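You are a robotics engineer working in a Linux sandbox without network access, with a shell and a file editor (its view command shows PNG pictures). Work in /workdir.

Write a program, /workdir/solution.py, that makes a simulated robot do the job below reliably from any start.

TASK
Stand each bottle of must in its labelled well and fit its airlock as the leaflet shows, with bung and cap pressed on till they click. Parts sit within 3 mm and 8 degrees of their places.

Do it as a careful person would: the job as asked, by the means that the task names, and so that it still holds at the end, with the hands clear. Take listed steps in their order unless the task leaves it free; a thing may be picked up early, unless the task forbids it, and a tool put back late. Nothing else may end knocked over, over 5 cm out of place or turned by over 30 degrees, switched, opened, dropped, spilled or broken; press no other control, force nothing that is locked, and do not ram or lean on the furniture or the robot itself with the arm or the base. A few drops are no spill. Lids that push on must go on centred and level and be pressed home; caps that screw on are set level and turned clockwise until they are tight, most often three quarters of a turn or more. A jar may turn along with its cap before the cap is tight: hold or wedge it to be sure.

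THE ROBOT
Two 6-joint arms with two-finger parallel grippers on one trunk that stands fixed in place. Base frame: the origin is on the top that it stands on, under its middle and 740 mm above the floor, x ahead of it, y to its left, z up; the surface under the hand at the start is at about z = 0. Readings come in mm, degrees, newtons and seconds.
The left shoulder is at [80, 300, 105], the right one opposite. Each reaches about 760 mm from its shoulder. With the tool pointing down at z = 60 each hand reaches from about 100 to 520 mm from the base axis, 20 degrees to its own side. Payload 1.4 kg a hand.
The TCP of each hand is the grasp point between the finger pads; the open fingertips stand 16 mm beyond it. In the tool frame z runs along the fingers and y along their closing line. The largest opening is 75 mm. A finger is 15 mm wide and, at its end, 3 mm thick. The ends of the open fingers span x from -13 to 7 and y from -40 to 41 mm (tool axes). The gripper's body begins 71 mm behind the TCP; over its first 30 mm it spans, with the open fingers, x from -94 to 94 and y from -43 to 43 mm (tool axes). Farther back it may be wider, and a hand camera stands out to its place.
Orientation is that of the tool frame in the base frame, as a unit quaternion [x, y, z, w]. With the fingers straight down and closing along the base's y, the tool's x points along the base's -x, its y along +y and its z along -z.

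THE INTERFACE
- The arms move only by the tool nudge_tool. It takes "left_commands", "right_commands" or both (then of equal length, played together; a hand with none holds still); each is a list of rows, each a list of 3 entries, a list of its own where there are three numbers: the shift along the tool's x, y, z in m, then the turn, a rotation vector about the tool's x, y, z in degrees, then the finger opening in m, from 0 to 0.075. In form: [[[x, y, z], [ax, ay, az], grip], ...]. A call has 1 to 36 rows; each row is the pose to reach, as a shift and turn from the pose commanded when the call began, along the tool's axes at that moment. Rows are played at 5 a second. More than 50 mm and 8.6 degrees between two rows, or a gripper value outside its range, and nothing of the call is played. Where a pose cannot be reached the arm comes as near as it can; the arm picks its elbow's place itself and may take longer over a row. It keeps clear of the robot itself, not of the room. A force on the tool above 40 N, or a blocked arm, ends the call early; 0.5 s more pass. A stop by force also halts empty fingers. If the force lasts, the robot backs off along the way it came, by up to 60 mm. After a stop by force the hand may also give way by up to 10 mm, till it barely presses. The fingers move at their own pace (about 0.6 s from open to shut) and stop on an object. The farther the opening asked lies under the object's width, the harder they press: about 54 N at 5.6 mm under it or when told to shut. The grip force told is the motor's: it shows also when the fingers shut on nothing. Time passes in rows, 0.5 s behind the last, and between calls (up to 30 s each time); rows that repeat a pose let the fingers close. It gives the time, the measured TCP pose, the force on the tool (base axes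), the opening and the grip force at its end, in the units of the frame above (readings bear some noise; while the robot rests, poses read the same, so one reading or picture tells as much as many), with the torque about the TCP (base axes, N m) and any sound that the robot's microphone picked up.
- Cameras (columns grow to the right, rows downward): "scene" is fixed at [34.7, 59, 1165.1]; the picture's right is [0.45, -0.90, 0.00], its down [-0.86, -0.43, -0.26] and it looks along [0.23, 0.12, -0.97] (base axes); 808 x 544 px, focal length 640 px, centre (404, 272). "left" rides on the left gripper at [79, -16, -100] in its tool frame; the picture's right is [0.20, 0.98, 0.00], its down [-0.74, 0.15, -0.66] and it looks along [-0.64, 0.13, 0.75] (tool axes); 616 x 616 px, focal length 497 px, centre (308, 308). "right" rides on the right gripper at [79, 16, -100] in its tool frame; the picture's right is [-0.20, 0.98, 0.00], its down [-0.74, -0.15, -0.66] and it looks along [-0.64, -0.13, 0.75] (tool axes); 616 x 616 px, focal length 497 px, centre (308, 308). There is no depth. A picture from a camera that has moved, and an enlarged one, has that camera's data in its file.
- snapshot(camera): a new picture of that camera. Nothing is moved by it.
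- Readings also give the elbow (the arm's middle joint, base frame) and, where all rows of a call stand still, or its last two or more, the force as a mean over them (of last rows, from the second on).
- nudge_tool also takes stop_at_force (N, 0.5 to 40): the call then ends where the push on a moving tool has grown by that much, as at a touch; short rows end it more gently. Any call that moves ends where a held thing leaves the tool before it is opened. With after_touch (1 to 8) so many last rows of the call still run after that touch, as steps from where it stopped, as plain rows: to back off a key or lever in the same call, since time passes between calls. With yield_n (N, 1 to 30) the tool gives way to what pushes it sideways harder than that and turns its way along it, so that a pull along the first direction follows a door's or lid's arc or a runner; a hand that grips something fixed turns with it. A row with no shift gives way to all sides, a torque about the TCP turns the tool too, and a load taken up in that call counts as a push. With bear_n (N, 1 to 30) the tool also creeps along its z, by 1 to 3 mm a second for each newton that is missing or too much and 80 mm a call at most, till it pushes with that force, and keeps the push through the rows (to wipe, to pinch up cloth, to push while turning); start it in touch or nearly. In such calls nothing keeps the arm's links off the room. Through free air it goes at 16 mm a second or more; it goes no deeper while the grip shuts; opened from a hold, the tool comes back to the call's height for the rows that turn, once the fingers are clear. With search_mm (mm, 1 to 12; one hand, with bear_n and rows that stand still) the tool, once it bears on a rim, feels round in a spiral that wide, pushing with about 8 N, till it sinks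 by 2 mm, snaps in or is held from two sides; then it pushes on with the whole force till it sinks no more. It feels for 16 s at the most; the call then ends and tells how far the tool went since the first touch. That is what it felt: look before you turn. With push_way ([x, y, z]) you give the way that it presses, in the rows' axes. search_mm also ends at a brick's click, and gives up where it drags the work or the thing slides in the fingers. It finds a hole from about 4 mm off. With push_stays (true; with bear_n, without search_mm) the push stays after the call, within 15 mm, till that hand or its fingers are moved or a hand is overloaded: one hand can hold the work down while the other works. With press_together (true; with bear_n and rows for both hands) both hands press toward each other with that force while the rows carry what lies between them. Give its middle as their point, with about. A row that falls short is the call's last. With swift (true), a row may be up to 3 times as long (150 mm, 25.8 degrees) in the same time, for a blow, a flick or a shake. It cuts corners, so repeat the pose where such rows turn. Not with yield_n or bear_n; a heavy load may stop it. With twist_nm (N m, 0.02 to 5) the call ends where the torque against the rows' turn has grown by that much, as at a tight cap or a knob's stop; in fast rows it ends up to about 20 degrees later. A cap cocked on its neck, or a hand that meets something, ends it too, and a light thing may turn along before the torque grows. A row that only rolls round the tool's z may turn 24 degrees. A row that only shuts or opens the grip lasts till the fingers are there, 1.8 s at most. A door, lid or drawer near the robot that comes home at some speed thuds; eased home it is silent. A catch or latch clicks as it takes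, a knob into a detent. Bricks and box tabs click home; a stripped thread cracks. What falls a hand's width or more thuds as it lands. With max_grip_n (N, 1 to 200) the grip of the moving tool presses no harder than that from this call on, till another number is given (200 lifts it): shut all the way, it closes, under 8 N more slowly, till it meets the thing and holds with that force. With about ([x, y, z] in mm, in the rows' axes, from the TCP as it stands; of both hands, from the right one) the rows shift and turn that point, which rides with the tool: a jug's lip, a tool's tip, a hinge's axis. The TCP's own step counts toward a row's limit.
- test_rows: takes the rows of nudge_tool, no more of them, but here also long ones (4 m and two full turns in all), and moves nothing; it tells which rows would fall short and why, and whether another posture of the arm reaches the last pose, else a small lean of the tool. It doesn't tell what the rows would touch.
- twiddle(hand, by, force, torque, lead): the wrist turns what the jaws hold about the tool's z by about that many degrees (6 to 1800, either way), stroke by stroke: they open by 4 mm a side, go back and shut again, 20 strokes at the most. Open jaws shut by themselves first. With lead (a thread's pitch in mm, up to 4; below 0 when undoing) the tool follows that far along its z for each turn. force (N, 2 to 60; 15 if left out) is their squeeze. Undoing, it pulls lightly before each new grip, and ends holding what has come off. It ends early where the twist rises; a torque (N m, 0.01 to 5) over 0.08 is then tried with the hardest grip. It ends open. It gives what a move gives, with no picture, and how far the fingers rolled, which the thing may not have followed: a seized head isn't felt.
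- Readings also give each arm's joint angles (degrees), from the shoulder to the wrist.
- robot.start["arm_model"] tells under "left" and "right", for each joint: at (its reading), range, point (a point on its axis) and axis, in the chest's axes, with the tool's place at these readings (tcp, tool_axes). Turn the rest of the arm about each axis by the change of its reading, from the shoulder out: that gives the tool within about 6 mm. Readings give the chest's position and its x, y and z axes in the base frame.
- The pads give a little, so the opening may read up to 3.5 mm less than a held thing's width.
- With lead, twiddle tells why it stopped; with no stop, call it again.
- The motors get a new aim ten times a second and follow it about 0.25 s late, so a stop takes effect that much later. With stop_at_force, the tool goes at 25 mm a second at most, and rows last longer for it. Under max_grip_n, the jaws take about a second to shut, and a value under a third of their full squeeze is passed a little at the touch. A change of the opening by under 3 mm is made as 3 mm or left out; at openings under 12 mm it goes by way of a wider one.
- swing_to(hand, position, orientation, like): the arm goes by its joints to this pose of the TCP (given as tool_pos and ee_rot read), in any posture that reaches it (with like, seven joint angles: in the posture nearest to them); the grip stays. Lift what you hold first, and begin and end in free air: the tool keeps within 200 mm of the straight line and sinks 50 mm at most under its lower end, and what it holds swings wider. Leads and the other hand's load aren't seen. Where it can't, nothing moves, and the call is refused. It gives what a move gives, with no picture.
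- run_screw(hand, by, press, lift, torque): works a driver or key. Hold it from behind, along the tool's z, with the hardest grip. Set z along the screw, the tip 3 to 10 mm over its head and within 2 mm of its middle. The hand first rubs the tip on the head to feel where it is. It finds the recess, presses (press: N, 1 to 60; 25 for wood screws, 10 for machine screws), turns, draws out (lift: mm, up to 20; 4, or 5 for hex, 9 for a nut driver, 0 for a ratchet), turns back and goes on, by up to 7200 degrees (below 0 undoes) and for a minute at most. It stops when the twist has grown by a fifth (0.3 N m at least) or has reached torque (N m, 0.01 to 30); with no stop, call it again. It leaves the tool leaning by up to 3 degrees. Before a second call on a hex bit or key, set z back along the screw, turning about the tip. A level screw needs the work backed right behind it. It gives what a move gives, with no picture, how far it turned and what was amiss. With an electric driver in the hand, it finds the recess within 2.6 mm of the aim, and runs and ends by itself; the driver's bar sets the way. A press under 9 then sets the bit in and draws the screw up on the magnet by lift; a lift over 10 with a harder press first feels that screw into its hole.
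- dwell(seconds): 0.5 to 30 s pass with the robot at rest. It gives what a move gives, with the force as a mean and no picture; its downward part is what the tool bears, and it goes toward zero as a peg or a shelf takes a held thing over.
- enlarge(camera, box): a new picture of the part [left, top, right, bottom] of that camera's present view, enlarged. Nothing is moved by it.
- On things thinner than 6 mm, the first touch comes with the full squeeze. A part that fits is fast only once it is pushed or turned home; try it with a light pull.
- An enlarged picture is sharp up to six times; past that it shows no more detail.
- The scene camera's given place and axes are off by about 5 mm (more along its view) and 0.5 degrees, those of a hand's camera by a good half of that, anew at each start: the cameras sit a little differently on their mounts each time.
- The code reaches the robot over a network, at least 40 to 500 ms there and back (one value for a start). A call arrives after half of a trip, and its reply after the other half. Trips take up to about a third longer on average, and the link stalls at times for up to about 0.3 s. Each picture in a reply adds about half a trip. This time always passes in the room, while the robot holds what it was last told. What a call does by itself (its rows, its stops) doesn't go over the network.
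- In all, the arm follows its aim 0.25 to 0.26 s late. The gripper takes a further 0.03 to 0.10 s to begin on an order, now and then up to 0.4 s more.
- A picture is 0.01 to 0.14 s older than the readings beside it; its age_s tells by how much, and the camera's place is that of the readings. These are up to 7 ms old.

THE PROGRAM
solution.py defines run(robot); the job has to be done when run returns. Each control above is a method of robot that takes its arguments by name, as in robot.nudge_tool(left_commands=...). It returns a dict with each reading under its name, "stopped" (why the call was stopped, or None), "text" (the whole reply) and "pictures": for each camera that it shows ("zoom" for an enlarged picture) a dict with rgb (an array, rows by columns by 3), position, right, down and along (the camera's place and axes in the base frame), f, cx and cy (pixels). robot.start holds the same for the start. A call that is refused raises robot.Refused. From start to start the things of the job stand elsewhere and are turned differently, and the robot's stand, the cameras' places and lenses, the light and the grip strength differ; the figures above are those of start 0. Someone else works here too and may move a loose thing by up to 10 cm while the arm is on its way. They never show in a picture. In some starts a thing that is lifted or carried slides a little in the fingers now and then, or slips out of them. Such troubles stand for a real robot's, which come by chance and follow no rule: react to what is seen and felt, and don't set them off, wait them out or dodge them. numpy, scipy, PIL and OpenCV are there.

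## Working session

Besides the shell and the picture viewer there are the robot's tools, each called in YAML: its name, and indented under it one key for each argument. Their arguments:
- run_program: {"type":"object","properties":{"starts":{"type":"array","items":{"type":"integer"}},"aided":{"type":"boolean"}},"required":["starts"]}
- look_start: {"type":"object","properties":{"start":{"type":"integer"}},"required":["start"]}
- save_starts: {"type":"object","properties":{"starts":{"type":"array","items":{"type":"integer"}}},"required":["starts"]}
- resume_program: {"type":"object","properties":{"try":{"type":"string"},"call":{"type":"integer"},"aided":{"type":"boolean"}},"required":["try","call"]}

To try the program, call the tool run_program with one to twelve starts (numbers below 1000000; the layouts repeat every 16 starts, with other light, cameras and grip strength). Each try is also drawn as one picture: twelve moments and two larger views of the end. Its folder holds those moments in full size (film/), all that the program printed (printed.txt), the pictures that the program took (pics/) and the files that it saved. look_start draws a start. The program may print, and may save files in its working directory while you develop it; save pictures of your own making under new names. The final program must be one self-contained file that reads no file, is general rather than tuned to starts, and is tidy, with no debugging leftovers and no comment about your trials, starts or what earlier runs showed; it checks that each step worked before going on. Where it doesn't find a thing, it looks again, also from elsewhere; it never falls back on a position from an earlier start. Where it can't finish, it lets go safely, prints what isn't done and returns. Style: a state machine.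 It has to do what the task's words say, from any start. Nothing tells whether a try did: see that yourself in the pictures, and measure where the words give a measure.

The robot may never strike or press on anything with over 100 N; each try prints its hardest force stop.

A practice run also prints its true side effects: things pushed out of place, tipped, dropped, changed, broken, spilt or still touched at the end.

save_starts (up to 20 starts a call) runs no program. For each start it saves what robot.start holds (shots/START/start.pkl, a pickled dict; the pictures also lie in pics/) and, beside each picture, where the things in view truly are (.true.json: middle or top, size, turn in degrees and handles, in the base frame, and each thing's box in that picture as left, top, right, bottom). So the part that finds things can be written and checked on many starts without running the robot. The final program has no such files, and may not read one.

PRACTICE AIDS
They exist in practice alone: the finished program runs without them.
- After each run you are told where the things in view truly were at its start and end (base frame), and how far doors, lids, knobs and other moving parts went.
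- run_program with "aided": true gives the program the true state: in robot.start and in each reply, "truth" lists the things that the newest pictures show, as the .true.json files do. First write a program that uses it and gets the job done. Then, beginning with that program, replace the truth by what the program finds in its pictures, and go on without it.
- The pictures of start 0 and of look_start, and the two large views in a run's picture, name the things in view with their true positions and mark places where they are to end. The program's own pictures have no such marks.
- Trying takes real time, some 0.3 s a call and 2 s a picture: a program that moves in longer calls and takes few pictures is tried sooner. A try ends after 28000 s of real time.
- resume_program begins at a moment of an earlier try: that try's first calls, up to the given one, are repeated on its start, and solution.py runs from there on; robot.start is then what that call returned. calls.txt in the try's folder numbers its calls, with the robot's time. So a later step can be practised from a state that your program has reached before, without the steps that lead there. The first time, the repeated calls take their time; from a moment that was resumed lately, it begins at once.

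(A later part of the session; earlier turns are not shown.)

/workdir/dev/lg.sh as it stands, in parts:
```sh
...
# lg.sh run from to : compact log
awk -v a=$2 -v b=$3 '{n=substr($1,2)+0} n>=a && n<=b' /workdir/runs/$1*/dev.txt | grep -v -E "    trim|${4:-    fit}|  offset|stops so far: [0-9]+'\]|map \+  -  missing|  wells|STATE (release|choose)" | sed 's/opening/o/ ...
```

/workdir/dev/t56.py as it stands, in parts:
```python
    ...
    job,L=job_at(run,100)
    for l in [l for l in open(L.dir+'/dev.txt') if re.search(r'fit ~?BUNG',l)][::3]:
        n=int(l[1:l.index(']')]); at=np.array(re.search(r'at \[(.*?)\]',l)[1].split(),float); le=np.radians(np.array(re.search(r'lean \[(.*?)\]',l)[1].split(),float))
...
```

View /workdir/v/a.png

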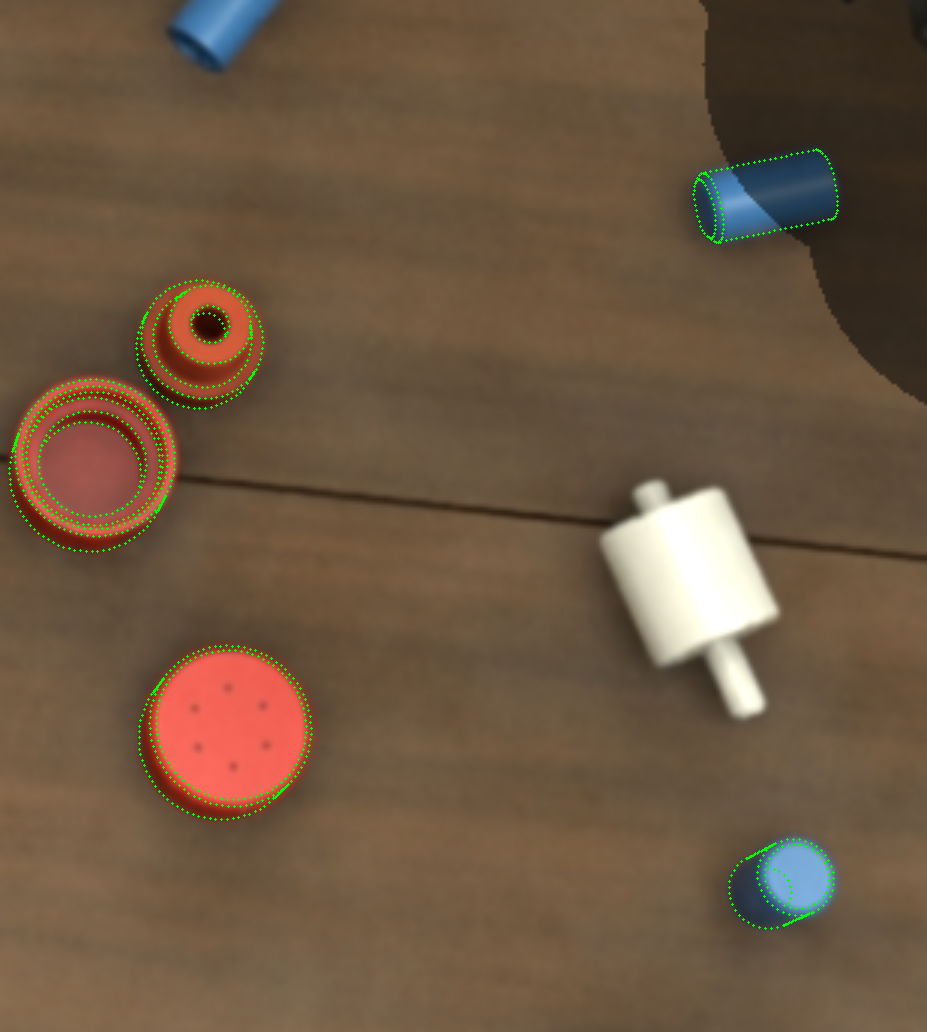

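```bash
cd /workdir; for f in runs/03[4-9]*/dev.txt runs/04[0-2]*/dev.txt; do grep -H "PRINT Setback" $f | sed 's/runs\///; s/\/dev.txt//; s/PRINT Setback in //' | cut -c1-110 | head -4; done | head -70
```

```text
034_start50:[383] fetch: the bung is not to be seen where it should be
034_start50:[443] fetch: the left arm was stopped: out of reach
034_start50:[460] fetch: the left arm was stopped: out of reach
034_start50:[476] fetch: the left arm was stopped: out of reach
034_start52:[104] carry: no free way for the right arm
034_start52:[541] fetch: the right arm was stopped: out of reach
034_start59:[93] fetch: that bottle does not hold the grape must
034_start59:[839] insert: the cup below is not to be seen where it should be
034_start59:[869] insert: the cup below is not to be seen where it should be
034_start59:[893] insert: the cup below is not to be seen where it should be
034_start61:[330] insert: the bung has not gone in
034_start61:[368] insert: the left arm cannot reach along that line
034_start61:[376] carry: the grape below is not to be seen where it should be
034_start61:[384] carry: the grape below is not to be seen where it should be
038_start48:[568] fetch: the cup is not to be seen where it should be
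038_start48:[685] insert: the cup has not gone in
038_start48:[716] insert: the cup has not gone in
038_start48:[761] insert: the cup has not gone in
038_start55:[592] fetch: the cup is not to be seen where it should be
038_start55:[1082] insert: the cap stays on the rim
038_start56:[134] carry: no free way for the right arm
038_start56:[297] fetch: the right arm was stopped: out of reach
038_start56:[298] lift_clear: the right arm was stopped: out of reach
038_start56:[299] lift_clear: the right arm was stopped: out of reach
038_start57:[177] fetch: the right arm was stopped: stopped in row 10 (right hand): the arm was blocked; the c
038_start57:[196] insert: the right hand does not get where it is sent
038_start57:[217] insert: the right hand does not get where it is sent
038_start57:[238] insert: the right hand does not get where it is sent
038_start63:[642] fetch: no free way for the right arm
038_start63:[644] back_off: no free way for the right arm
038_start63:[646] back_off: no free way for the right arm
038_start63:[648] back_off: no free way for the right arm
041_start79:[752] insert: the right hand does not get where it is sent
042_start66:[611] carry: the left arm was stopped: stopped in row 14 (left hand): the held thing left the tool
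042_start67:[654] fetch: the bell is not to be seen where it should be
042_start68:[258] fetch: the left arm was stopped: stopped in row 6 (left hand): the held thing left the tool;
042_start71:[276] fetch: the left arm was stopped: stopped in row 8 (left hand): the held thing left the tool;
042_start71:[646] fetch: the cup lies the other way round
042_start71:[662] fetch: the right arm cannot reach along that line
042_start74:[355] fetch: the bung is not to be seen where it should be
042_start80:[370] carry: the plum below is not to be seen where it should be
042_start80:[427] carry: the bung below is not to be seen where it should be
042_start80:[436] carry: the bung below is not to be seen where it should be
042_start80:[445] carry: the bung below is not to be seen where it should be
```

```bash
cd /workdir; wc -l src/*.py; ls runs | tail -5; cat src/10_base.py src/40_shapes.py
```

```text
   120 src/10_base.py
   128 src/20_kin.py
   226 src/30_arm.py
   255 src/40_shapes.py
   473 src/50_vision.py
   205 src/60_cameras.py
   194 src/70_plan.py
   111 src/75_grasp.py
   255 src/77_world.py
   171 src/78_choose.py
   359 src/80_hand.py
   417 src/90_job.py
  2914 total
042_start80
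043_start66
044_start66
045_start66
046_start66
"""Stand three bottles of must in their labelled wells and fit their airlocks.

The scene camera gives a rough map of the table. Every grasp and every fit is then steered by the
hand's own camera, which finds the outlines of the known parts. Lengths are in mm; angles are in
degrees unless a helper says otherwise.
"""
import itertools
from contextlib import contextmanager, suppress
from dataclasses import dataclass, field, replace

import cv2
import numpy as np
from scipy.ndimage import grey_dilation
from scipy.optimize import least_squares
from scipy.sparse.csgraph import dijkstra
from scipy.spatial.transform import Rotation

UP = np.array([0.0, 0.0, 1.0])


# ---------------------------------------------------------------------------------------------
# Geometry
# ---------------------------------------------------------------------------------------------

def norm(v):
    return np.linalg.norm(v, axis=-1)


def unit(v):
    v = np.asarray(v, float)
    return v / np.maximum(norm(v), 1e-12)[..., None]


def wrap(angle):
    return (angle + 180.0) % 360.0 - 180.0


def heading(v):
    return np.degrees(np.arctan2(v[1], v[0]))


def level(azimuth):
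    """The horizontal unit vector with this heading."""
    return np.array([np.cos(np.radians(azimuth)), np.sin(np.radians(azimuth)), 0.0 * azimuth])


def angle_between(a, b):
    return np.degrees(np.arccos(np.clip(unit(a) @ unit(b), -1.0, 1.0)))


def about(axis, angle):
    """Rotation matrices about the coordinate axis 0, 1 or 2, for one angle or an array of them."""
    c, s = np.cos(np.radians(angle)), np.sin(np.radians(angle))
    i, j = (axis + 1) % 3, (axis + 2) % 3
    rot = np.zeros(np.shape(angle) + (3, 3))
    rot[..., axis, axis] = 1.0
    rot[..., i, i], rot[..., i, j], rot[..., j, i], rot[..., j, j] = c, -s, s, c
    return rot


def turn(vector):
    return Rotation.from_rotvec(vector, degrees=True).as_matrix()


def turn_vector(rot):
    return Rotation.from_matrix(rot).as_rotvec(degrees=True)


def aligning(a, b):
    """The least rotation that takes the direction a to b."""
    axis = np.cross(unit(a), unit(b))
    if norm(axis) < 1e-9:
        axis = np.cross(a, [0.6, 0.8, 0.0])
    return turn(unit(axis) * angle_between(a, b))


@dataclass
class Pose:
    pos: np.ndarray
    rot: np.ndarray = field(default_factory=lambda: np.eye(3))

    @property
    def axis(self):
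        return self.rot[:, 2]

    def apply(self, points):
        return np.asarray(points, float) @ self.rot.T + self.pos

    def local(self, points):
        return (np.asarray(points, float) - self.pos) @ self.rot

    def along(self, distance):
        return self.pos + distance * self.axis

    def inverse(self):
        return Pose(-self.pos @ self.rot, self.rot.T)

    def __matmul__(self, other):
        return Pose(self.apply(other.pos), self.rot @ other.rot)

    def shifted(self, shift):
        return Pose(self.pos + shift, self.rot)

    def turned(self, rot, centre):
        return Pose(centre + rot @ (self.pos - centre), rot @ self.rot)

    def towards(self, other, share):
        return Pose(self.pos + share * (other.pos - self.pos),
                    turn(share * turn_vector(other.rot @ self.rot.T)) @ self.rot)

    def apart(self, other):
        """Distance and angle to another pose."""
        return norm(other.pos - self.pos), norm(turn_vector(other.rot @ self.rot.T))


def tool_rot(azimuth, tilt):
    """Fingers leaning by tilt from straight down towards azimuth, their closing line level."""
    return about(2, azimuth) @ about(1, 180.0 - np.asarray(tilt, float))


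# ---------------------------------------------------------------------------------------------
# What the things look like
# ---------------------------------------------------------------------------------------------

# A colour is a list of boxes in (lightness, redness, yellowness): logarithms of ratios to the
# colour of the table, which cancels the light and the camera's cast.
COLOURS = {
    "red": [((-1.6, 1.0), (0.28, 2.0), (-0.35, 0.45))],
    "scarlet": [((-0.3, 1.0), (0.25, 2.0), (-0.35, -0.01))],
    "orange": [((-0.4, 1.0), (0.28, 0.85), (0.01, 0.35))],
    "blue": [((-1.2, 1.0), (-1.2, -0.38), (-0.9, -0.32))],
    "white": [((0.08, 1.5), (-0.32, -0.075), (-0.3, -0.04))],
    "grey": [((-0.8, 1.5), (-0.32, -0.075), (-0.3, -0.04))],
    "wood": [((0.15, 0.95), (-0.07, 0.08), (0.085, 0.26)), ((0.42, 0.95), (-0.14, 0.0), (0.06, 0.26))],
    "plum": [((-1.5, -0.4), (0.08, 0.6), (-0.5, -0.02))],
    "grape": [((-1.3, 0.1), (-0.5, -0.09), (0.15, 1.3))],
    "quince": [((-1.2, 0.1), (-0.03, 0.22), (0.28, 1.6))],
    "plum foam": [((-0.45, 0.8), (-0.2, -0.05), (-0.13, 0.035))],
    "grape foam": [((-0.5, 0.9), (-0.4, -0.15), (-0.01, 0.4))],
    "quince foam": [((-0.4, 0.9), (-0.16, -0.03), (0.04, 0.4))],
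    "table": [((-0.5, 0.35), (-0.06, 0.06), (-0.07, 0.075))],
}
DOTS = {"plum": ((0.15, 2.0), (-2.0, 0.08)), "grape": ((-2.0, -0.07), (0.2, 3.0)), "quince": ((0.07, 0.7), (0.35, 3.0))}
SOFTNESS = np.array([0.2, 0.04, 0.04])


def arc(radius, z, first=-165, last=165, count=12):
    """Points on a level circle; the angle 0 lies along x."""
    angles = np.radians(np.linspace(first, last, count))
    return np.stack([radius * np.cos(angles), radius * np.sin(angles), np.full(count, float(z))], -1)


def rim(radius, low, high, margin):
    """Points just outside (or inside) the silhouette of an upright cylinder that is seen from -x."""
    r = radius + margin
    return np.vstack([arc(r, high + margin / 2, -90, 90, 9), arc(r, low - margin / 2, 90, 270, 9),
                      arc(r, (low + high) / 2, -90, 90, 2)])


def lattice(xs, ys, zs):
    return np.array(list(itertools.product(xs, ys, zs)), float)


class Lathe:
    """A turned solid about z. Its profile (radius, z) runs from the axis at the foot to that at the top."""

    def __init__(self, profile):
        self.profile = np.array(profile, float)
        steps = np.diff(self.profile, axis=0)
        self.lengths = norm(steps)
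        self.facing = unit(np.stack([steps[:, 1], -steps[:, 0]], -1))
        self.radius, self.top = self.profile.max(0)
        self.pivot = self.top / 2
        section = np.zeros((int(self.top * 10) + 5, int(self.radius * 10) + 5), np.uint8)
        cv2.fillPoly(section, [np.round(self.profile * 10 + [0, 2]).astype(np.int32)], 1)
        self.section = cv2.erode(section, np.ones((3, 3), np.uint8)) > 0

    def blocks(self, points, ways):
        """Whether the rays from these points run into the solid."""
        reach = np.arange(0.5, 2.6 * self.radius, max(0.5, self.radius / 30))
        spots = points[:, None] + ways[:, None] * reach[:, None]
        rows = np.clip(np.round(spots[..., 2] * 10 + 2).astype(int), 0, self.section.shape[0] - 1)
        columns = np.minimum(np.round(norm(spots[..., :2]) * 10).astype(int), self.section.shape[1] - 1)
        return self.section[rows, columns].any(1)

    def outline(self, eye, step):
        """Points and tangents of the edges that show from eye: limbs, rims and creases."""
        off, side = max(norm(eye[:2]), 1e-6), heading(eye)
        parts = []
        for k, ((r, z), (out, up)) in enumerate(zip(self.profile, self.facing)):
            if k and r > 0.5:
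                angles = np.linspace(-180, 180, max(8, int(6.3 * r / step)), endpoint=False)
                both = self.facing[k - 1:k + 1]
                seen = both[:, :1] * (off * np.cos(np.radians(angles)) - r) + both[:, 1:] * (eye[2] - z) > 0
                bend = np.linalg.det(both)
                shown = ((seen[0] ^ seen[1]) & (bend > 0)) | (seen.all(0) & (abs(bend) > 0.45))
                normal = unit(both.sum(0))
                local = np.array([[r, 0, z], [0, 1, 0], [normal[0], 0, normal[1]]])
                parts.append(local @ about(2, angles[shown] + side).swapaxes(1, 2))
            if out > 0.05 and self.lengths[k] > 1.5 and abs(r - up * (eye[2] - z) / out) < off:
                angle = np.degrees(np.arccos((r - up * (eye[2] - z) / out) / off))
                count = max(1, int(self.lengths[k] / step))
                local = np.tile([[r, 0, z], [-up, 0, out], [out, 0, up]], (count, 1, 1))
                local[:, 0] += local[:, 1] * self.lengths[k] * (np.arange(count)[:, None] + 0.5) / count
                parts += [local @ about(2, side + sign * angle).T for sign in (1, -1)]
        points, tangents, normals = np.concatenate(parts).swapaxes(0, 1)
        free = ~self.blocks(points + 0.1 * normals, unit(eye - points))
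        return points[free], tangents[free]

    def hulls(self):
        """Convex clouds of points that together make up the silhouette."""
        return [np.vstack([arc(r0, z0, count=16), arc(r1, z1, count=16)])
                for (r0, z0), (r1, z1) in zip(self.profile, self.profile[1:]) if z1 > z0]


class Clear:
    """Turned solids that show through one another."""

    def __init__(self, *solids):
        self.solids = solids
        self.radius, self.top = solids[0].radius, solids[0].top
        self.pivot = 0.75 * self.top
        self.hulls = solids[0].hulls

    def outline(self, eye, step):
        return [np.vstack(part) for part in zip(*(solid.outline(eye, step) for solid in self.solids))]


class Squeezed:
    """A turned solid that is pressed to a share of its width along y."""

    def __init__(self, solid, share):
        self.solid, self.scale = solid, np.array([1.0, share, 1.0])
        self.radius, self.top, self.pivot = solid.radius, solid.top, solid.pivot

    def outline(self, eye, step):
        return [part * self.scale for part in self.solid.outline(eye / self.scale, step)]

    def hulls(self):
        return [cloud * self.scale for cloud in self.solid.hulls()]


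class Portion:
    """The edges of a turned solid that lie above a height and outside a radius."""

    def __init__(self, solid, above=0.0, outside=0.0):
        self.solid, self.above, self.outside = solid, above, outside
        self.radius, self.top, self.pivot = solid.radius, solid.top, (above + solid.top) / 2
        self.hulls = solid.hulls

    def outline(self, eye, step):
        points, tangents = self.solid.outline(eye, step)
        kept = (points[:, 2] >= self.above) & (norm(points[:, :2]) >= self.outside)
        return points[kept], tangents[kept]


class Block:
    """A box on the table, long along x, with round wells in its top."""

    def __init__(self, size, wells=(), well_radius=0.0):
        self.size, self.wells, self.well_radius = np.array(size, float), wells, well_radius
        self.radius, self.top = norm(self.size[:2]) / 2, self.size[2]
        self.pivot = self.top

    def outline(self, eye, step):
        half, middle = self.size / 2, self.top / 2 * UP
        points, tangents = [], []
        for along, first, second in np.eye(3)[[[0, 1, 2], [1, 2, 0], [2, 0, 1]]]:
            for a, b in itertools.product((first, -first), (second, -second)):
                centre = middle + (a + b) * half
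                if max(a @ (eye - centre), b @ (eye - centre)) > 0 and (a + b)[2] >= 0:
                    spread = np.arange(step - along @ half, along @ half, 2 * step)
                    points.append(centre + spread[:, None] * along)
                    tangents.append(np.tile(along, (len(spread), 1)))
        for x in self.wells:
            circle = arc(1.0, 0.0, -177, 177, int(6.3 * self.well_radius / step))
            points.append(circle * self.well_radius + [x, 0, self.top])
            tangents.append(np.cross(UP, circle))
        return np.vstack(points), np.vstack(tangents)

    def hulls(self):
        x, y = self.size[:2] / 2
        return [lattice((-x, x), (-y, y), (0, self.top))]


BUNG = Lathe([(0, 8), (5, 8), (5, 0), (10.6, 0), (13.05, 16), (16.1, 16), (16.1, 27), (15.1, 28), (6.5, 28), (5, 26.5),
              (5, 9), (0, 9)])
CUP = Lathe([(0, 0), (4.6, 0), (4.6, 20.5), (17.1, 20.5), (17.1, 54.9), (16.1, 55.9), (14, 55.9), (14, 24),
             (4.6, 24), (4.6, 62.8), (3.4, 64), (0, 64)])
BELL = Lathe([(0, 30), (6, 30), (6, 1.6), (7.6, 0), (9.5, 0), (9.5, 31.6), (8, 33.1), (0, 33.1)])
CAP = Lathe([(0, 22), (14, 22), (14, 8), (17.6, 8), (17.6, 1.2), (18.8, 0), (20.65, 0),
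             (20.65, 22.5), (19.15, 24), (0, 24)])
BOTTLE = Clear(Lathe([(0, 0), (28, 0), (30, 3), (30, 86), (28.4, 95), (23.4, 103), (18.4, 113), (15.5, 121),
                      (15.5, 133.5), (16.55, 133.5), (16.55, 142), (13.3, 142), (13.3, 100), (0, 100)]),
               Lathe([(0, 4), (27.4, 4), (27.4, 88.3), (25.55, 92.3), (25.35, 92.3), (24.35, 97.5), (0, 97.5)]))
WELLS, WELL_FLOOR = (-96.0, 0.0, 96.0), 10.0
HOLDER = Block((288, 96, 38), WELLS, 32.5)
RACK = Block((202, 52, 8))
EASEL = Block((420, 193, 265))
FLAVOURS = ("plum", "grape", "quince")


def resting(shape, axis):
    """A turned solid with about this axis at rest on the table, its middle over the origin."""
    lean = angle_between(axis, UP)
    lean = next((square for square in (0, 90, 180) if abs(lean - square) < 20), lean)
    rot = about(2, heading(axis)) @ about(1, lean)
    lowest = (shape.profile @ rot[2, ::2]).min()
    return Pose(-shape.top / 2 * rot[:, 2] * [1, 1, 0] - lowest * UP, rot)


def easel_face(across, up):
    """Points on the leaflet, which leans back; up runs from 0 at its foot to 1 at its top."""
    return np.array([[x, -96.5 + 150 * u, 265 * u] for x in across for u in up])


def label(well, side):
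    """Points on the dot and on the paper of a well's label, if it is on the holder's side y = side * 48."""
    dot = lattice(28.5 + np.array([-3, 0, 3]), [48], (15.5, 18.5, 21.5))
    return [points * [side, side, 1] + [well, 0, 0] for points in (dot, lattice(range(-34, 20, 6), [48], (8.5, 28.5)))]


def bottle_probes(flavour):
    return [(arc(18, 96.5, -110, 110, 10), f"{flavour} foam", 0.5),
            (np.vstack([arc(25, z, 115, 245, 5) for z in (12, 24, 72, 84)]), flavour, 0.5),
            (rim(30, 0, 90, 5), f"{flavour} foam", -0.5), (rim(30, 0, 90, 5), flavour, -0.5)]


@dataclass(frozen=True, eq=False)
class Kind:
    """Probes are (points, colour, weight). Those of a round thing are given as seen from -x."""
    name: str
    shape: object
    count: int
    probes: list
    yaws: tuple = ()
    rest: Pose = field(default_factory=lambda: Pose(np.zeros(3)))


KINDS = {kind.name: kind for kind in [
    Kind("leaflet", EASEL, 1,
         [(easel_face(range(-195, 196, 39), (0.04, 0.25, 0.5, 0.75, 0.96)), "white", 1.0),
          (np.vstack([easel_face(range(-195, 196, 26), (-0.05, 1.05)),
                      easel_face((-224, 224), np.linspace(0, 1, 10))]), "white", -1.0)]),
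    Kind("holder", HOLDER, 1,
         [(np.vstack([lattice(range(-135, 136, 30), (-41, 41), [38]), lattice((-137, -48, 48, 137), (-20, 0, 20), [38])]),
           "wood", 1.0),
          (np.vstack([lattice(range(-135, 136, 30), (-56, 56), [38]), lattice((-152, 152), range(-40, 41, 20), [38])]),
           "wood", -1.0)], tuple(range(0, 180, 4))),
    Kind("rack", RACK, 1,
         [(lattice(range(-95, 96, 19), (-19, 19), [8]), "wood", 1.0),
          (np.vstack([lattice(range(-95, 96, 19), (-35, 35), [8]), lattice((-110, 110), range(-20, 21, 10), [8])]),
           "wood", -1.0)], tuple(range(0, 180, 6))),
    *[Kind(flavour, BOTTLE, 1, bottle_probes(flavour)) for flavour in FLAVOURS],
    Kind("bung", BUNG, 3, [(arc(11, 28), "orange", 0.6), (rim(16, 16, 28, -3), "red", 0.4),
                           (rim(16, 6, 28, 3), "red", -1.0)]),
    Kind("cup", CUP, 3, [(arc(15.4, 55.9, count=16), "white", 0.6), (rim(17.2, 20.5, 55.9, -3), "grey", 0.4),
                         (arc(10, 55.9), "white", -0.3), (rim(17.2, 20.5, 55.9, 3.5), "grey", -1.0)]),
    Kind("bell", BELL, 3, [(rim(9.5, 0, 33, -3), "blue", 1.0), (rim(9.5, 0, 33, 3), "blue", -1.0)]),
    Kind("cap", CAP, 3, [(np.vstack([arc(6, 24, count=4), arc(15, 24)]), "scarlet", 0.6),
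                         (rim(20.6, 0, 24, -3), "red", 0.4), (rim(20.6, 0, 24, 3), "red", -1.0)]),
]}
LYING = {kind.name: kind for kind in [
    Kind("cup", CUP, 3,
         [(lattice((-7, 0, 7, 14, 20), (-8, 0, 8), [28]), "white", 0.75),
          (lattice((-29, -25, -21), [0], [17.2]), "grey", 0.25),
          (np.vstack([lattice((-7, 6, 19), (-24, 24), [17.2]), lattice((-28, 36), (-12, 12), [17.2]),
                      lattice([41], [0], [17.2])]), "grey", -1.6)],
         tuple(range(0, 360, 10)), resting(CUP, level(0.0))),
]}
BODY_COLOURS = {"bung": "red", "cup": "grey", "bell": "blue", "cap": "red"}
TUMBLES = [UP, -UP] + [about(2, yaw) @ about(1, lean) @ UP for lean in (50, 90, 130) for yaw in range(0, 360, 20)]
PART_KINDS = [KINDS[name] for name in ("bung", "cup", "bell", "cap")] + list(LYING.values())
```

```bash
cd /workdir; cat src/50_vision.py
```

```text
# ---------------------------------------------------------------------------------------------
# Finding things in pictures
# ---------------------------------------------------------------------------------------------

UPRIGHT = np.cos(np.radians(20))


def camera_pose(picture):
    u, _, vt = np.linalg.svd(np.array([picture["right"], picture["down"], picture["along"]], float).T)
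    return Pose(np.array(picture["position"], float), u @ vt)


def optics(picture):
    """Focal length, centre and size."""
    return picture["f"], (picture["cx"] - 0.5, picture["cy"] - 0.5), picture["rgb"].shape[1::-1]


def tone(rgb, reference):
    """Lightness, redness and yellowness against a reference colour."""
    logs = np.log((rgb + 10) / (reference + 10)).astype(np.float32)
    return logs @ np.array([[1 / 3, 1, 0], [1 / 3, -1, 1], [1 / 3, 0, -1]], np.float32)


class Lens:
    """A pinhole camera: its pose, focal length, centre and picture size."""

    def __init__(self, eye, focal, centre, size):
        self.eye, self.focal, self.centre, self.size = eye, focal, np.array(centre), np.array(size)

    def project(self, points):
        local = self.eye.local(points)
        return self.centre + self.focal * local[..., :2] / np.maximum(local[..., 2:], 1e-3)

    def scale(self, point):
        """Pixels for each mm at a point."""
        return self.focal / max(self.eye.local(point)[2], 1.0)

    def ground(self, pixel, height):
        """The point at this height that shows at a pixel."""
        ray = self.eye.rot @ np.append((pixel - self.centre) / self.focal, 1.0)
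        return self.eye.pos + ray * (height - self.eye.pos[2]) / min(ray[2], -1e-3)

    def inside(self, pixels, margin=2):
        return ((pixels >= margin) & (pixels <= self.size - 1 - margin)).all(-1)


class View(Lens):
    """A picture, with a mask of the parts of it that are hidden by something in front.
    doubt: how far (mm, degrees) a thing may lie from the place on the table at which it shows."""

    def __init__(self, picture, camera=None, told=None, joints=None):
        """told: the camera's pose as the readings have it; joints: the readings of the arm that carries it."""
        self.camera, self.told, self.joints = camera, told or camera_pose(picture), joints
        super().__init__(camera.corrected(self, camera.error) if camera else self.told, *optics(picture))
        self.rgb = cv2.GaussianBlur(picture["rgb"].astype(np.float32), (0, 0), 0.8)
        self.hidden = np.zeros(self.rgb.shape[:2], np.uint8)
        self.close = joints is not None
        self.doubt = np.array([10, 10, 8, 3, 3, 8] if self.close else [8, 8, 0.5, 0.3, 0.3, 8])
        self.maps, self.found = {}, []

    @contextmanager
    def masking(self):
        """What is hidden within this block shows again after it."""
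        hidden = self.hidden.copy()
        try:
            yield
        finally:
            self.hidden = hidden

    def covers(self, points):
        """Which of the points are in the picture, and near enough to tell small things apart."""
        return self.inside(self.project(points)) & (norm(points - self.eye.pos) < (640 if self.close else np.inf))

    def blur(self, point):
        """How well (mm) this view tells where on the table a thing at this point stands."""
        ray = self.eye.pos - point
        return norm([2.5, 2.0 / self.scale(point), 0.02 * norm(ray) * self.close]) / max(unit(ray)[2], 0.2)

    def lookup(self, image, pixels):
        spots = np.clip(pixels + 0.5, 0, self.size - 1).astype(int)
        return image[spots[..., 1], spots[..., 0]]

    def shows(self, pixels):
        return self.inside(pixels) & (self.lookup(self.hidden, pixels) == 0)

    def hide(self, hulls, margin=1.0):
        """Masks the convex hulls of these clouds of points, widened by margin (mm)."""
        for cloud in hulls:
            cloud = cloud[self.eye.local(cloud)[:, 2] > 15]
            if len(cloud) > 2:
                hull = cv2.convexHull(np.clip(self.project(cloud), -9999, 9999).round().astype(np.int32))
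                cv2.fillConvexPoly(self.hidden, hull, 1)
                width = int(2 * margin * self.scale(cloud.mean(0)))
                cv2.polylines(self.hidden, [hull], True, 1, min(max(width, 1), 200))

    def hide_balls(self, balls, margin):
        for ball in balls:
            if self.eye.local(ball[:3])[2] > 60:
                cv2.circle(self.hidden, self.project(ball[:3]).astype(int).tolist(),
                           int(1.1 * (ball[3] + margin) * self.scale(ball[:3])), 1, -1)

    def table_colour(self):
        for side in (400, 700):
            pixels = self.project(lattice(range(100, 560, 10), range(-side, side + 1, 10), [0]))
            pixels = pixels[self.shows(pixels)]
            if len(pixels) > 150:
                return np.median(self.lookup(self.rgb, pixels), 0)
        return np.median(self.rgb.reshape(-1, 3), 0)

    def likeness(self, colour):
        """How well each pixel matches a colour, from 0 to 1."""
        if not self.maps:
            self.maps["tone"] = cv2.split(tone(self.rgb, self.table_colour()))
        if colour not in self.maps:
            depths = [np.min([np.minimum(channel - low, high - channel) / np.float32(soft)
                              for channel, (low, high), soft in zip(self.maps["tone"], box, SOFTNESS)], 0)
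                      for box in COLOURS[colour]]
            self.maps[colour] = np.clip(np.max(depths, 0) + 0.5, 0, 1)
        return self.maps[colour]

    def ridges(self, pixels, normals, reach):
        """The contrast of the edges met from -reach to reach pixels along each normal, and where they lie."""
        steps = np.arange(-reach - 2.0, reach + 3.0)
        sideways = normals[:, ::-1] * [-1, 1]
        profile = 0.0
        for side in (-1.5, 1.5, 0.0):
            spots = ((pixels + side * sideways)[:, None] + normals[:, None] * steps[:, None]).astype(np.float32)
            profile = profile + cv2.remap(self.rgb, spots, None, cv2.INTER_LINEAR, borderMode=cv2.BORDER_REPLICATE) / 3
        slope = norm(profile[:, 2:] - profile[:, :-2]) / 2
        before, here, after = slope[:, :-2], slope[:, 1:-1], slope[:, 2:]
        contrast = here / (profile[:, 2:-2].mean(2) + 40) * ((here >= before) & (here > after))
        bend = np.minimum(before - 2 * here + after, -1e-6)
        return contrast * self.shows(spots[:, 2:-2]), steps[2:-2] + np.clip(0.5 * (before - after) / bend, -0.5, 0.5)

    def edges(self, pixels, normals, reach):
        """Offset along each normal to the best edge within about reach pixels, and its contrast."""
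        contrast, offsets = self.ridges(pixels, normals, int(reach) + 2)
        best = (np.sqrt(np.minimum(contrast, 0.2)) * np.exp(-0.5 * (offsets / reach) ** 2)).argmax(1)
        return offsets[np.arange(len(best)), best], contrast[np.arange(len(best)), best]


def rating(view, probes, origins, yaws, whole=True):
    """How well the colours fit a thing at each of these places; whole marks it down as far as it is out of sight."""
    if len(origins) * len(probes[0][0]) > 100000:
        parts = zip(np.array_split(origins, 8), np.array_split(yaws, 8))
        return np.concatenate([rating(view, probes, *part, whole) for part in parts])
    turns = about(2, yaws).swapaxes(1, 2)
    score, sight = 0.0, 1.0
    for points, colour, weight in probes:
        pixels = view.project(origins[:, None] + points @ turns)
        shown = view.shows(pixels)
        total = (view.lookup(view.likeness(colour), pixels) * shown).sum(1)
        score = score + weight * (total + (0.0 if weight > 0 else 0.5)) / (shown.sum(1) + 0.5)
        if weight > 0 and whole:
            sight = np.minimum(sight, shown.mean(1))
    return score * np.clip(2.5 * sight - 0.8, 0, 1)


def spaced(points, step):
    return points[(np.round(points[:, :2]) % step == 0).all(1)]


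def scan(view, kind, origins, least=0.3, most=6):
    """The best places among origins for a thing of this kind, as (score, pose)."""
    points, colour, _ = kind.probes[0]
    if kind.yaws:
        origins = spaced(origins, 6)
        middle = view.project(origins + points.mean(0)[2] * UP)
        width = int(0.4 * kind.shape.radius * view.scale(origins.mean(0))) + 1 if len(origins) else 1
        nearby = cv2.blur(view.likeness(colour) * (view.hidden == 0), (width, width))
        origins = origins[view.inside(middle) & (view.lookup(nearby, middle) > 0.15)]
        origins, yaws = np.repeat(origins, len(kind.yaws), 0), np.tile(kind.yaws, len(origins))
    else:
        yaws = heading((origins - view.eye.pos).T)
    for count in (3, 9):
        kept = rating(view, [(points[::max(1, len(points) // count)], colour, 1.0)], origins, yaws, False) > 0.25
        origins, yaws = origins[kept], yaws[kept]
    score = rating(view, kind.probes, origins, yaws)
    found = []
    while len(found) < most and len(score) and score.max() > least:
        best = score.argmax()
        found.append((score[best], Pose(origins[best], about(2, yaws[best]))))
        score[norm(origins - origins[best]) < 1.6 * kind.shape.radius] = 0.0
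    return found


@dataclass
class Fit:
    """A fitted pose; support is the share of its outline in sight that lies on edges."""
    pose: Pose
    support: float
    sight: float


def support(result):
    return result.support


def traced(view, shape, pose, step):
    """The outline of a shape in a view: its points, their pixels and the normals in the picture."""
    points, tangents = shape.outline(pose.local(view.eye.pos), step)
    pixels = view.project(pose.apply(points))
    along = unit(view.project(pose.apply(points + 0.1 * tangents)) - pixels)
    return pose.apply(points), pixels, along[:, ::-1] * [1, -1]


class Trace:
    """The part of a shape's outline that is in sight, and how it moves across its normals (pixels)
    for each mm and degree that the shape moves."""

    def __init__(self, view, shape, pose, spacing):
        self.pose, self.centre = pose, pose.along(shape.pivot)
        self.scale = view.scale(self.centre)
        points, pixels, normals = traced(view, shape, pose, max(spacing / self.scale, shape.radius / 25))
        shown = view.shows(pixels)
        self.sight, self.count = shown.mean(), shown.sum()
        points, self.pixels, self.normals = points[shown], pixels[shown], normals[shown]
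        outward = ((self.pixels - view.centre) * self.normals).sum(1, keepdims=True)
        pull = np.hstack([view.focal * self.normals, -outward]) / view.eye.local(points)[:, 2:] @ view.eye.rot.T
        self.slopes = np.hstack([pull, np.radians(np.cross(points - self.centre, pull))])

    def since(self, start):
        return np.concatenate([self.centre - (start @ self.pose.inverse()).apply(self.centre),
                               turn_vector(self.pose.rot @ start.rot.T)])

    def moved(self, change):
        return self.pose.turned(turn(change[3:]), self.centre).shifted(change[:3])


def fit(view, shape, pose, doubt, reaches=(3.0, 2.0, 1.2, 0.8, 0.5, 0.4), prior=None):
    """Pulls a shape's outline onto the edges. doubt: how far it may lie (mm, degrees) from prior."""
    prior, stiffness = prior or pose, np.diag(1 / np.square(doubt))
    for reach in reaches:
        trace = Trace(view, shape, pose, 2.5)
        if trace.count < 12:
            return Fit(pose, 0.0, trace.sight)
        width = max(reach * trace.scale, 2.0)
        offsets, contrast = view.edges(trace.pixels, trace.normals, width)
        change, noise, slopes = np.zeros(6), width / 4, trace.slopes
        for _ in range(5):
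            miss = offsets - slopes @ change
            weights = np.clip(contrast / 0.03, 0, 1) ** 2 / (1 + (miss / noise) ** 2) / (3 * noise) ** 2
            change = np.linalg.solve(slopes.T * weights @ slopes + stiffness,
                                     slopes.T @ (weights * offsets) - stiffness @ trace.since(prior))
        pose = trace.moved(change)
    met = abs(offsets - slopes @ change) < max(1.0, 0.2 * trace.scale)
    return Fit(pose, np.mean(met & (contrast > 0.015)), trace.sight)


def anneal(view, shape, pose, doubt):
    """The pose within doubt whose outline meets most edges, found by a cooling swarm of guesses."""
    trace = Trace(view, shape, pose, 6.0)
    if trace.count < 12:
        return pose
    random = np.random.default_rng(0)
    doubt, slopes = np.array(doubt, np.float32), trace.slopes.astype(np.float32)
    scatter = np.sqrt(np.square(slopes * doubt).sum(1).mean())
    reach = int(min(3 * scatter + 3, 120))
    contrast, _ = view.ridges(trace.pixels, trace.normals, reach)
    strength = np.clip((contrast - 0.008) / 0.04, 0, 1).astype(np.float32) ** 0.7
    rows = np.arange(trace.count) * strength.shape[1] + reach
    swarm = random.standard_normal((4000, 6), np.float32) * doubt
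    for blur in np.geomspace(max(scatter / 4, 1.5), max(0.15 * trace.scale, 0.8), 6):
        near = np.arange(-int(2.5 * blur), int(2.5 * blur) + 1)
        soft = np.exp(grey_dilation(np.log(strength + 1e-4), structure=-0.5 * (near[None] / blur) ** 2))
        score = soft.ravel()[rows + np.clip(np.rint(swarm @ slopes.T), -reach, reach).astype(int)].mean(1)
        score -= 0.006 * np.square(swarm / doubt).sum(1)
        elite = swarm[np.argsort(-score)[:60]]
        spread = np.linalg.cholesky(np.linalg.inv(slopes.T @ slopes / trace.count * 8 / blur ** 2 + np.diag(4 / doubt ** 2)))
        swarm = np.vstack([elite, np.repeat(elite, 20, 0) + random.standard_normal((1200, 6)) @ spread.T]).astype(np.float32)
    return trace.moved(elite[0].astype(float))


@dataclass(eq=False)
class Thing:
    """blur: how well (mm) its place is known; overhead: whether the scene camera has made it out;
    stray: whether it may have fallen, so that it could be in any pose."""
    name: str
    pose: Pose
    quality: float = 1.0
    blur: float = 0.0
    overhead: bool = False
    stray: bool = False

    @property
    def shape(self):
        return KINDS[self.name].shape

    @property
    def middle(self):
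        return self.pose.along(self.shape.top / 2)

    @property
    def lying(self):
        return self.pose.axis[2] < UPRIGHT

    @property
    def upside_down(self):
        return self.pose.axis[2] < -0.5

    def hulls(self):
        return [self.pose.apply(cloud) for cloud in self.shape.hulls()]


def quality(thing):
    return thing.quality


def reversed_ends(shape, pose):
    """The pose in which a piece's body lies as it does now, but the other way round."""
    return pose @ Pose((76.4 if shape is CUP else shape.top) * UP, about(0, 180.0))


def look_alikes(shape, pose):
    """The pose of a thing and, if it is lying, that with its ends exchanged."""
    return [pose] if pose.axis[2] > UPRIGHT else [pose, reversed_ends(shape, pose)]


def judged(view, kind, place):
    """The thing at a place that a scan found, rated by its colours, its edges and the table round it."""
    pose = place @ kind.rest
    quality = rating(view, kind.probes, place.pos[None], np.array([heading(place.rot[:, 0])]))[0]
    if quality > 0.2:
        result = max((fit(view, kind.shape, guess, view.doubt) for guess in look_alikes(kind.shape, pose)), key=support)
        ground = view.project(pose.along(kind.shape.top / 2) * [1, 1, 0] + arc(kind.shape.radius + 22, 0, count=24))
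        table = view.lookup(view.likeness("table"), ground)[view.shows(ground)]
        quality *= min(0.2 + result.support, 1.0) * min(0.3 + 2.5 * table.sum() / (len(table) + 1), 1.0)
        quality *= 0.6 + 0.4 * len(table) / len(ground)
        pose = result.pose
    return Thing(kind.name, pose, quality)


def detect(view, kinds, origins, least=0.3):
    """The things of these kinds in a view, best first. Each hides its pixels from those that follow."""
    options = [(judged(view, kind, place), kind, place) for kind in kinds for _, place in scan(view, kind, origins)]
    things = []
    with view.masking():
        for thing, kind, place in sorted(options, key=lambda option: -option[0].quality):
            if things and thing.quality > least / 2:
                thing = judged(view, kind, place)
            if thing.quality > least:
                things.append(thing)
                view.hide(thing.hulls(), 1.5)
    return things


def find_leaflet(views):
    """The leaflet, from all views together: white and not the table on its face, and not white round it."""
    places = lattice(range(545, 790, 15), range(-510, 620, 15), range(-110, -69, 5))
    origins, turns = places * [1, 1, 0], about(2, places[:, 2])
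    totals = np.zeros((2, 3, len(places)))
    for view in views:
        for total, (points, colour, _) in zip(totals, KINDS["leaflet"].probes):
            pixels = view.project(origins[:, None] + points @ turns.swapaxes(1, 2))
            shown = view.shows(pixels)
            total += [shown.sum(1)] + [(view.lookup(view.likeness(name), pixels) * shown).sum(1) for name in (colour, "table")]
        view.maps.clear()
    (count, white, table), (count_round, white_round, _) = totals
    score = (white - table) / (count + 10) - (white_round + 2) / (count_round + 5)
    best = score.argmax()
    return Thing("leaflet", Pose(origins[best], turns[best])) if score[best] > 0.1 else None


def likely_shifts(view, shape, pose, spread, count):
    """The shifts across the line of sight, up to spread (mm), that lay most of an outline on edges."""
    scale = view.scale(pose.along(shape.pivot))
    _, pixels, normals = traced(view, shape, pose, max(5 / scale, shape.radius / 20))
    step = spread * scale / 12
    shifts = lattice(np.arange(-12, 13), np.arange(-12, 13), [0])[:, :2] * step
    soft = cv2.GaussianBlur(view.rgb, (0, 0), 0.5 * step)
    spots = pixels + shifts[:, None]
    inner, outer = (view.lookup(soft, spots + way * max(step, 1.5) * normals) for way in (-1, 1))
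    shown = view.shows(spots)
    contrast = np.minimum(norm(inner - outer) / ((inner + outer).mean(-1) / 2 + 40), 0.3) ** 0.5
    score = (contrast * shown).sum(1) / (shown.sum(1) + 0.1 * len(pixels) + 1)
    score *= 1 - 0.15 * (norm(shifts) / (spread * scale)) ** 2
    for _ in range(count):
        shift = shifts[score.argmax()]
        score[norm(shifts - shift) < 4 * step] = 0.0
        yield view.eye.rot[:, :2] @ shift / scale


def locate(view, shape, pose, spread, lean=2.0):
    """Fits a shape that lies within about spread (mm) and lean (degrees) of pose."""
    local = min(spread / 2, 0.12 * shape.radius + 1)
    starts = [pose]
    if spread > 2 * local:
        starts += [pose.shifted(shift) for shift in likely_shifts(view, shape, pose, spread, 4)]
    results = []
    for start in starts:
        for share in (1.0, 0.5):
            start = anneal(view, shape, start, share * np.repeat([local, lean], 3))
        results.append(fit(view, shape, start, np.repeat([spread, lean], 3), (1.0, 0.7, 0.5, 0.4, 0.3), pose))
    return max(results, key=lambda result: result.support * min(result.sight / 0.2, 1.0)
               - 0.03 * (norm(result.pose.along(shape.pivot) - pose.along(shape.pivot)) / spread) ** 2)


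def track(view, shape, pose, spread=4.0, lean=1.5):
    """Fits a shape that should lie close to pose, but may have slid."""
    near, far = (locate(view, shape, pose, scale * spread, scale * lean) for scale in (1, 3))
    return far if far.support > near.support + 0.06 else near


def silhouette_match(view, name, pose):
    """How well a piece's silhouette can be laid on its colour by a small shift along the table, and that pose."""
    shape = KINDS[name].shape
    middle = pose.along(shape.top / 2)
    centre, step = view.project(middle), 1.5 * view.scale(middle)
    inside = np.zeros((61, 61), np.uint8)
    for cloud in shape.hulls():
        corners = np.round((view.project(pose.apply(cloud)) - centre) / step + 30).astype(np.int32)
        cv2.fillConvexPoly(inside, cv2.convexHull(corners), 1)
    ring = cv2.dilate(inside, np.ones((7, 7), np.uint8)) - inside
    pixels = centre + step * np.stack(np.meshgrid(*[np.arange(-45, 46)] * 2), -1)
    seen = np.where(view.shows(pixels), view.lookup(view.likeness(BODY_COLOURS[name]), pixels), 0.4)
    scores = cv2.matchTemplate(np.float32(seen), np.float32(inside / inside.sum() - ring / ring.sum()), cv2.TM_CCORR)
    _, score, _, best = cv2.minMaxLoc(scores)
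    return score, pose.shifted(view.ground(centre + step * (np.array(best) - 15), middle[2]) - middle)


def tumbled(view, name, place):
    """A piece near a place of the table, in whatever pose it has come to rest."""
    shape = KINDS[name].shape

    def fitted(guess):
        result = locate(view, shape, guess, 3.0, 7.0)
        propped = 0.35 < abs(result.pose.axis[2]) < 0.94
        match, _ = silhouette_match(view, name, result.pose)
        return Thing(name, result.pose, (1 + match) / 2 * result.support - 0.04 * propped, stray=True)

    guesses = [silhouette_match(view, name, resting(shape, axis).shifted(place * [1, 1, 0])) for axis in TUMBLES]
    things = [fitted(pose) for _, pose in guesses[:2] + sorted(guesses[2:], key=lambda guess: -guess[0])[:10]]
    things += [fitted(reversed_ends(shape, thing.pose)) for thing in sorted(things, key=quality)[-3:]]
    return max(things, key=quality)


def detect_strays(view, name):
    """The pieces of this name that lie anyhow, found from the patches of their colour."""
    shape, things = KINDS[name].shape, []
    coloured = (view.likeness(BODY_COLOURS[name]) > 0.5) & (view.hidden == 0)
    _, _, sizes, centres = cv2.connectedComponentsWithStats(coloured.astype(np.uint8))
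    for area, centre in zip(sizes[1:, cv2.CC_STAT_AREA], centres[1:]):
        place = view.ground(centre, shape.radius)
        share = area / view.scale(place) ** 2 / (2 * shape.radius * shape.top)
        if 0.3 < share < 4.0 and view.covers(place) and 0 < place[0] < 760:
            things.append(tumbled(view, name, place))
    return [thing for thing in things if thing.quality > 0.4]


def could_hold(view, pose, flavour):
    """Whether the colour of the must in the bottle at pose fits this flavour about as well as any."""
    foot, yaw = pose.along(90) - 90 * UP, heading(pose.pos - view.eye.pos)
    fits = {name: rating(view, KINDS[name].probes[1:2], foot[None], np.array([yaw]), False)[0] for name in FLAVOURS}
    return fits[flavour] > max(fits.values()) - 0.1


def read_labels(view, holder):
    """The wells by flavour, as far as the dots on their labels show."""
    eye = holder.local(view.eye.pos) - 18 * UP
    side, wells = np.sign(eye[1]), {}
    for well in WELLS:
        dot, paper = (view.project(holder.apply(points)) for points in label(well, side))
        if abs(eye[1]) - 48 < 0.25 * norm(eye) or not view.shows(dot).all() or view.shows(paper).mean() < 0.4:
            continue
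        shade = tone(*(np.median(view.lookup(view.rgb, pixels[view.shows(pixels)]), 0) for pixels in (dot, paper)))
        for flavour, box in DOTS.items():
            if shade[0] < -0.15 and all(low < value < high for value, (low, high) in zip(shade[1:], box)):
                if flavour in wells:
                    return {}
                wells[flavour] = well
    return wells
```

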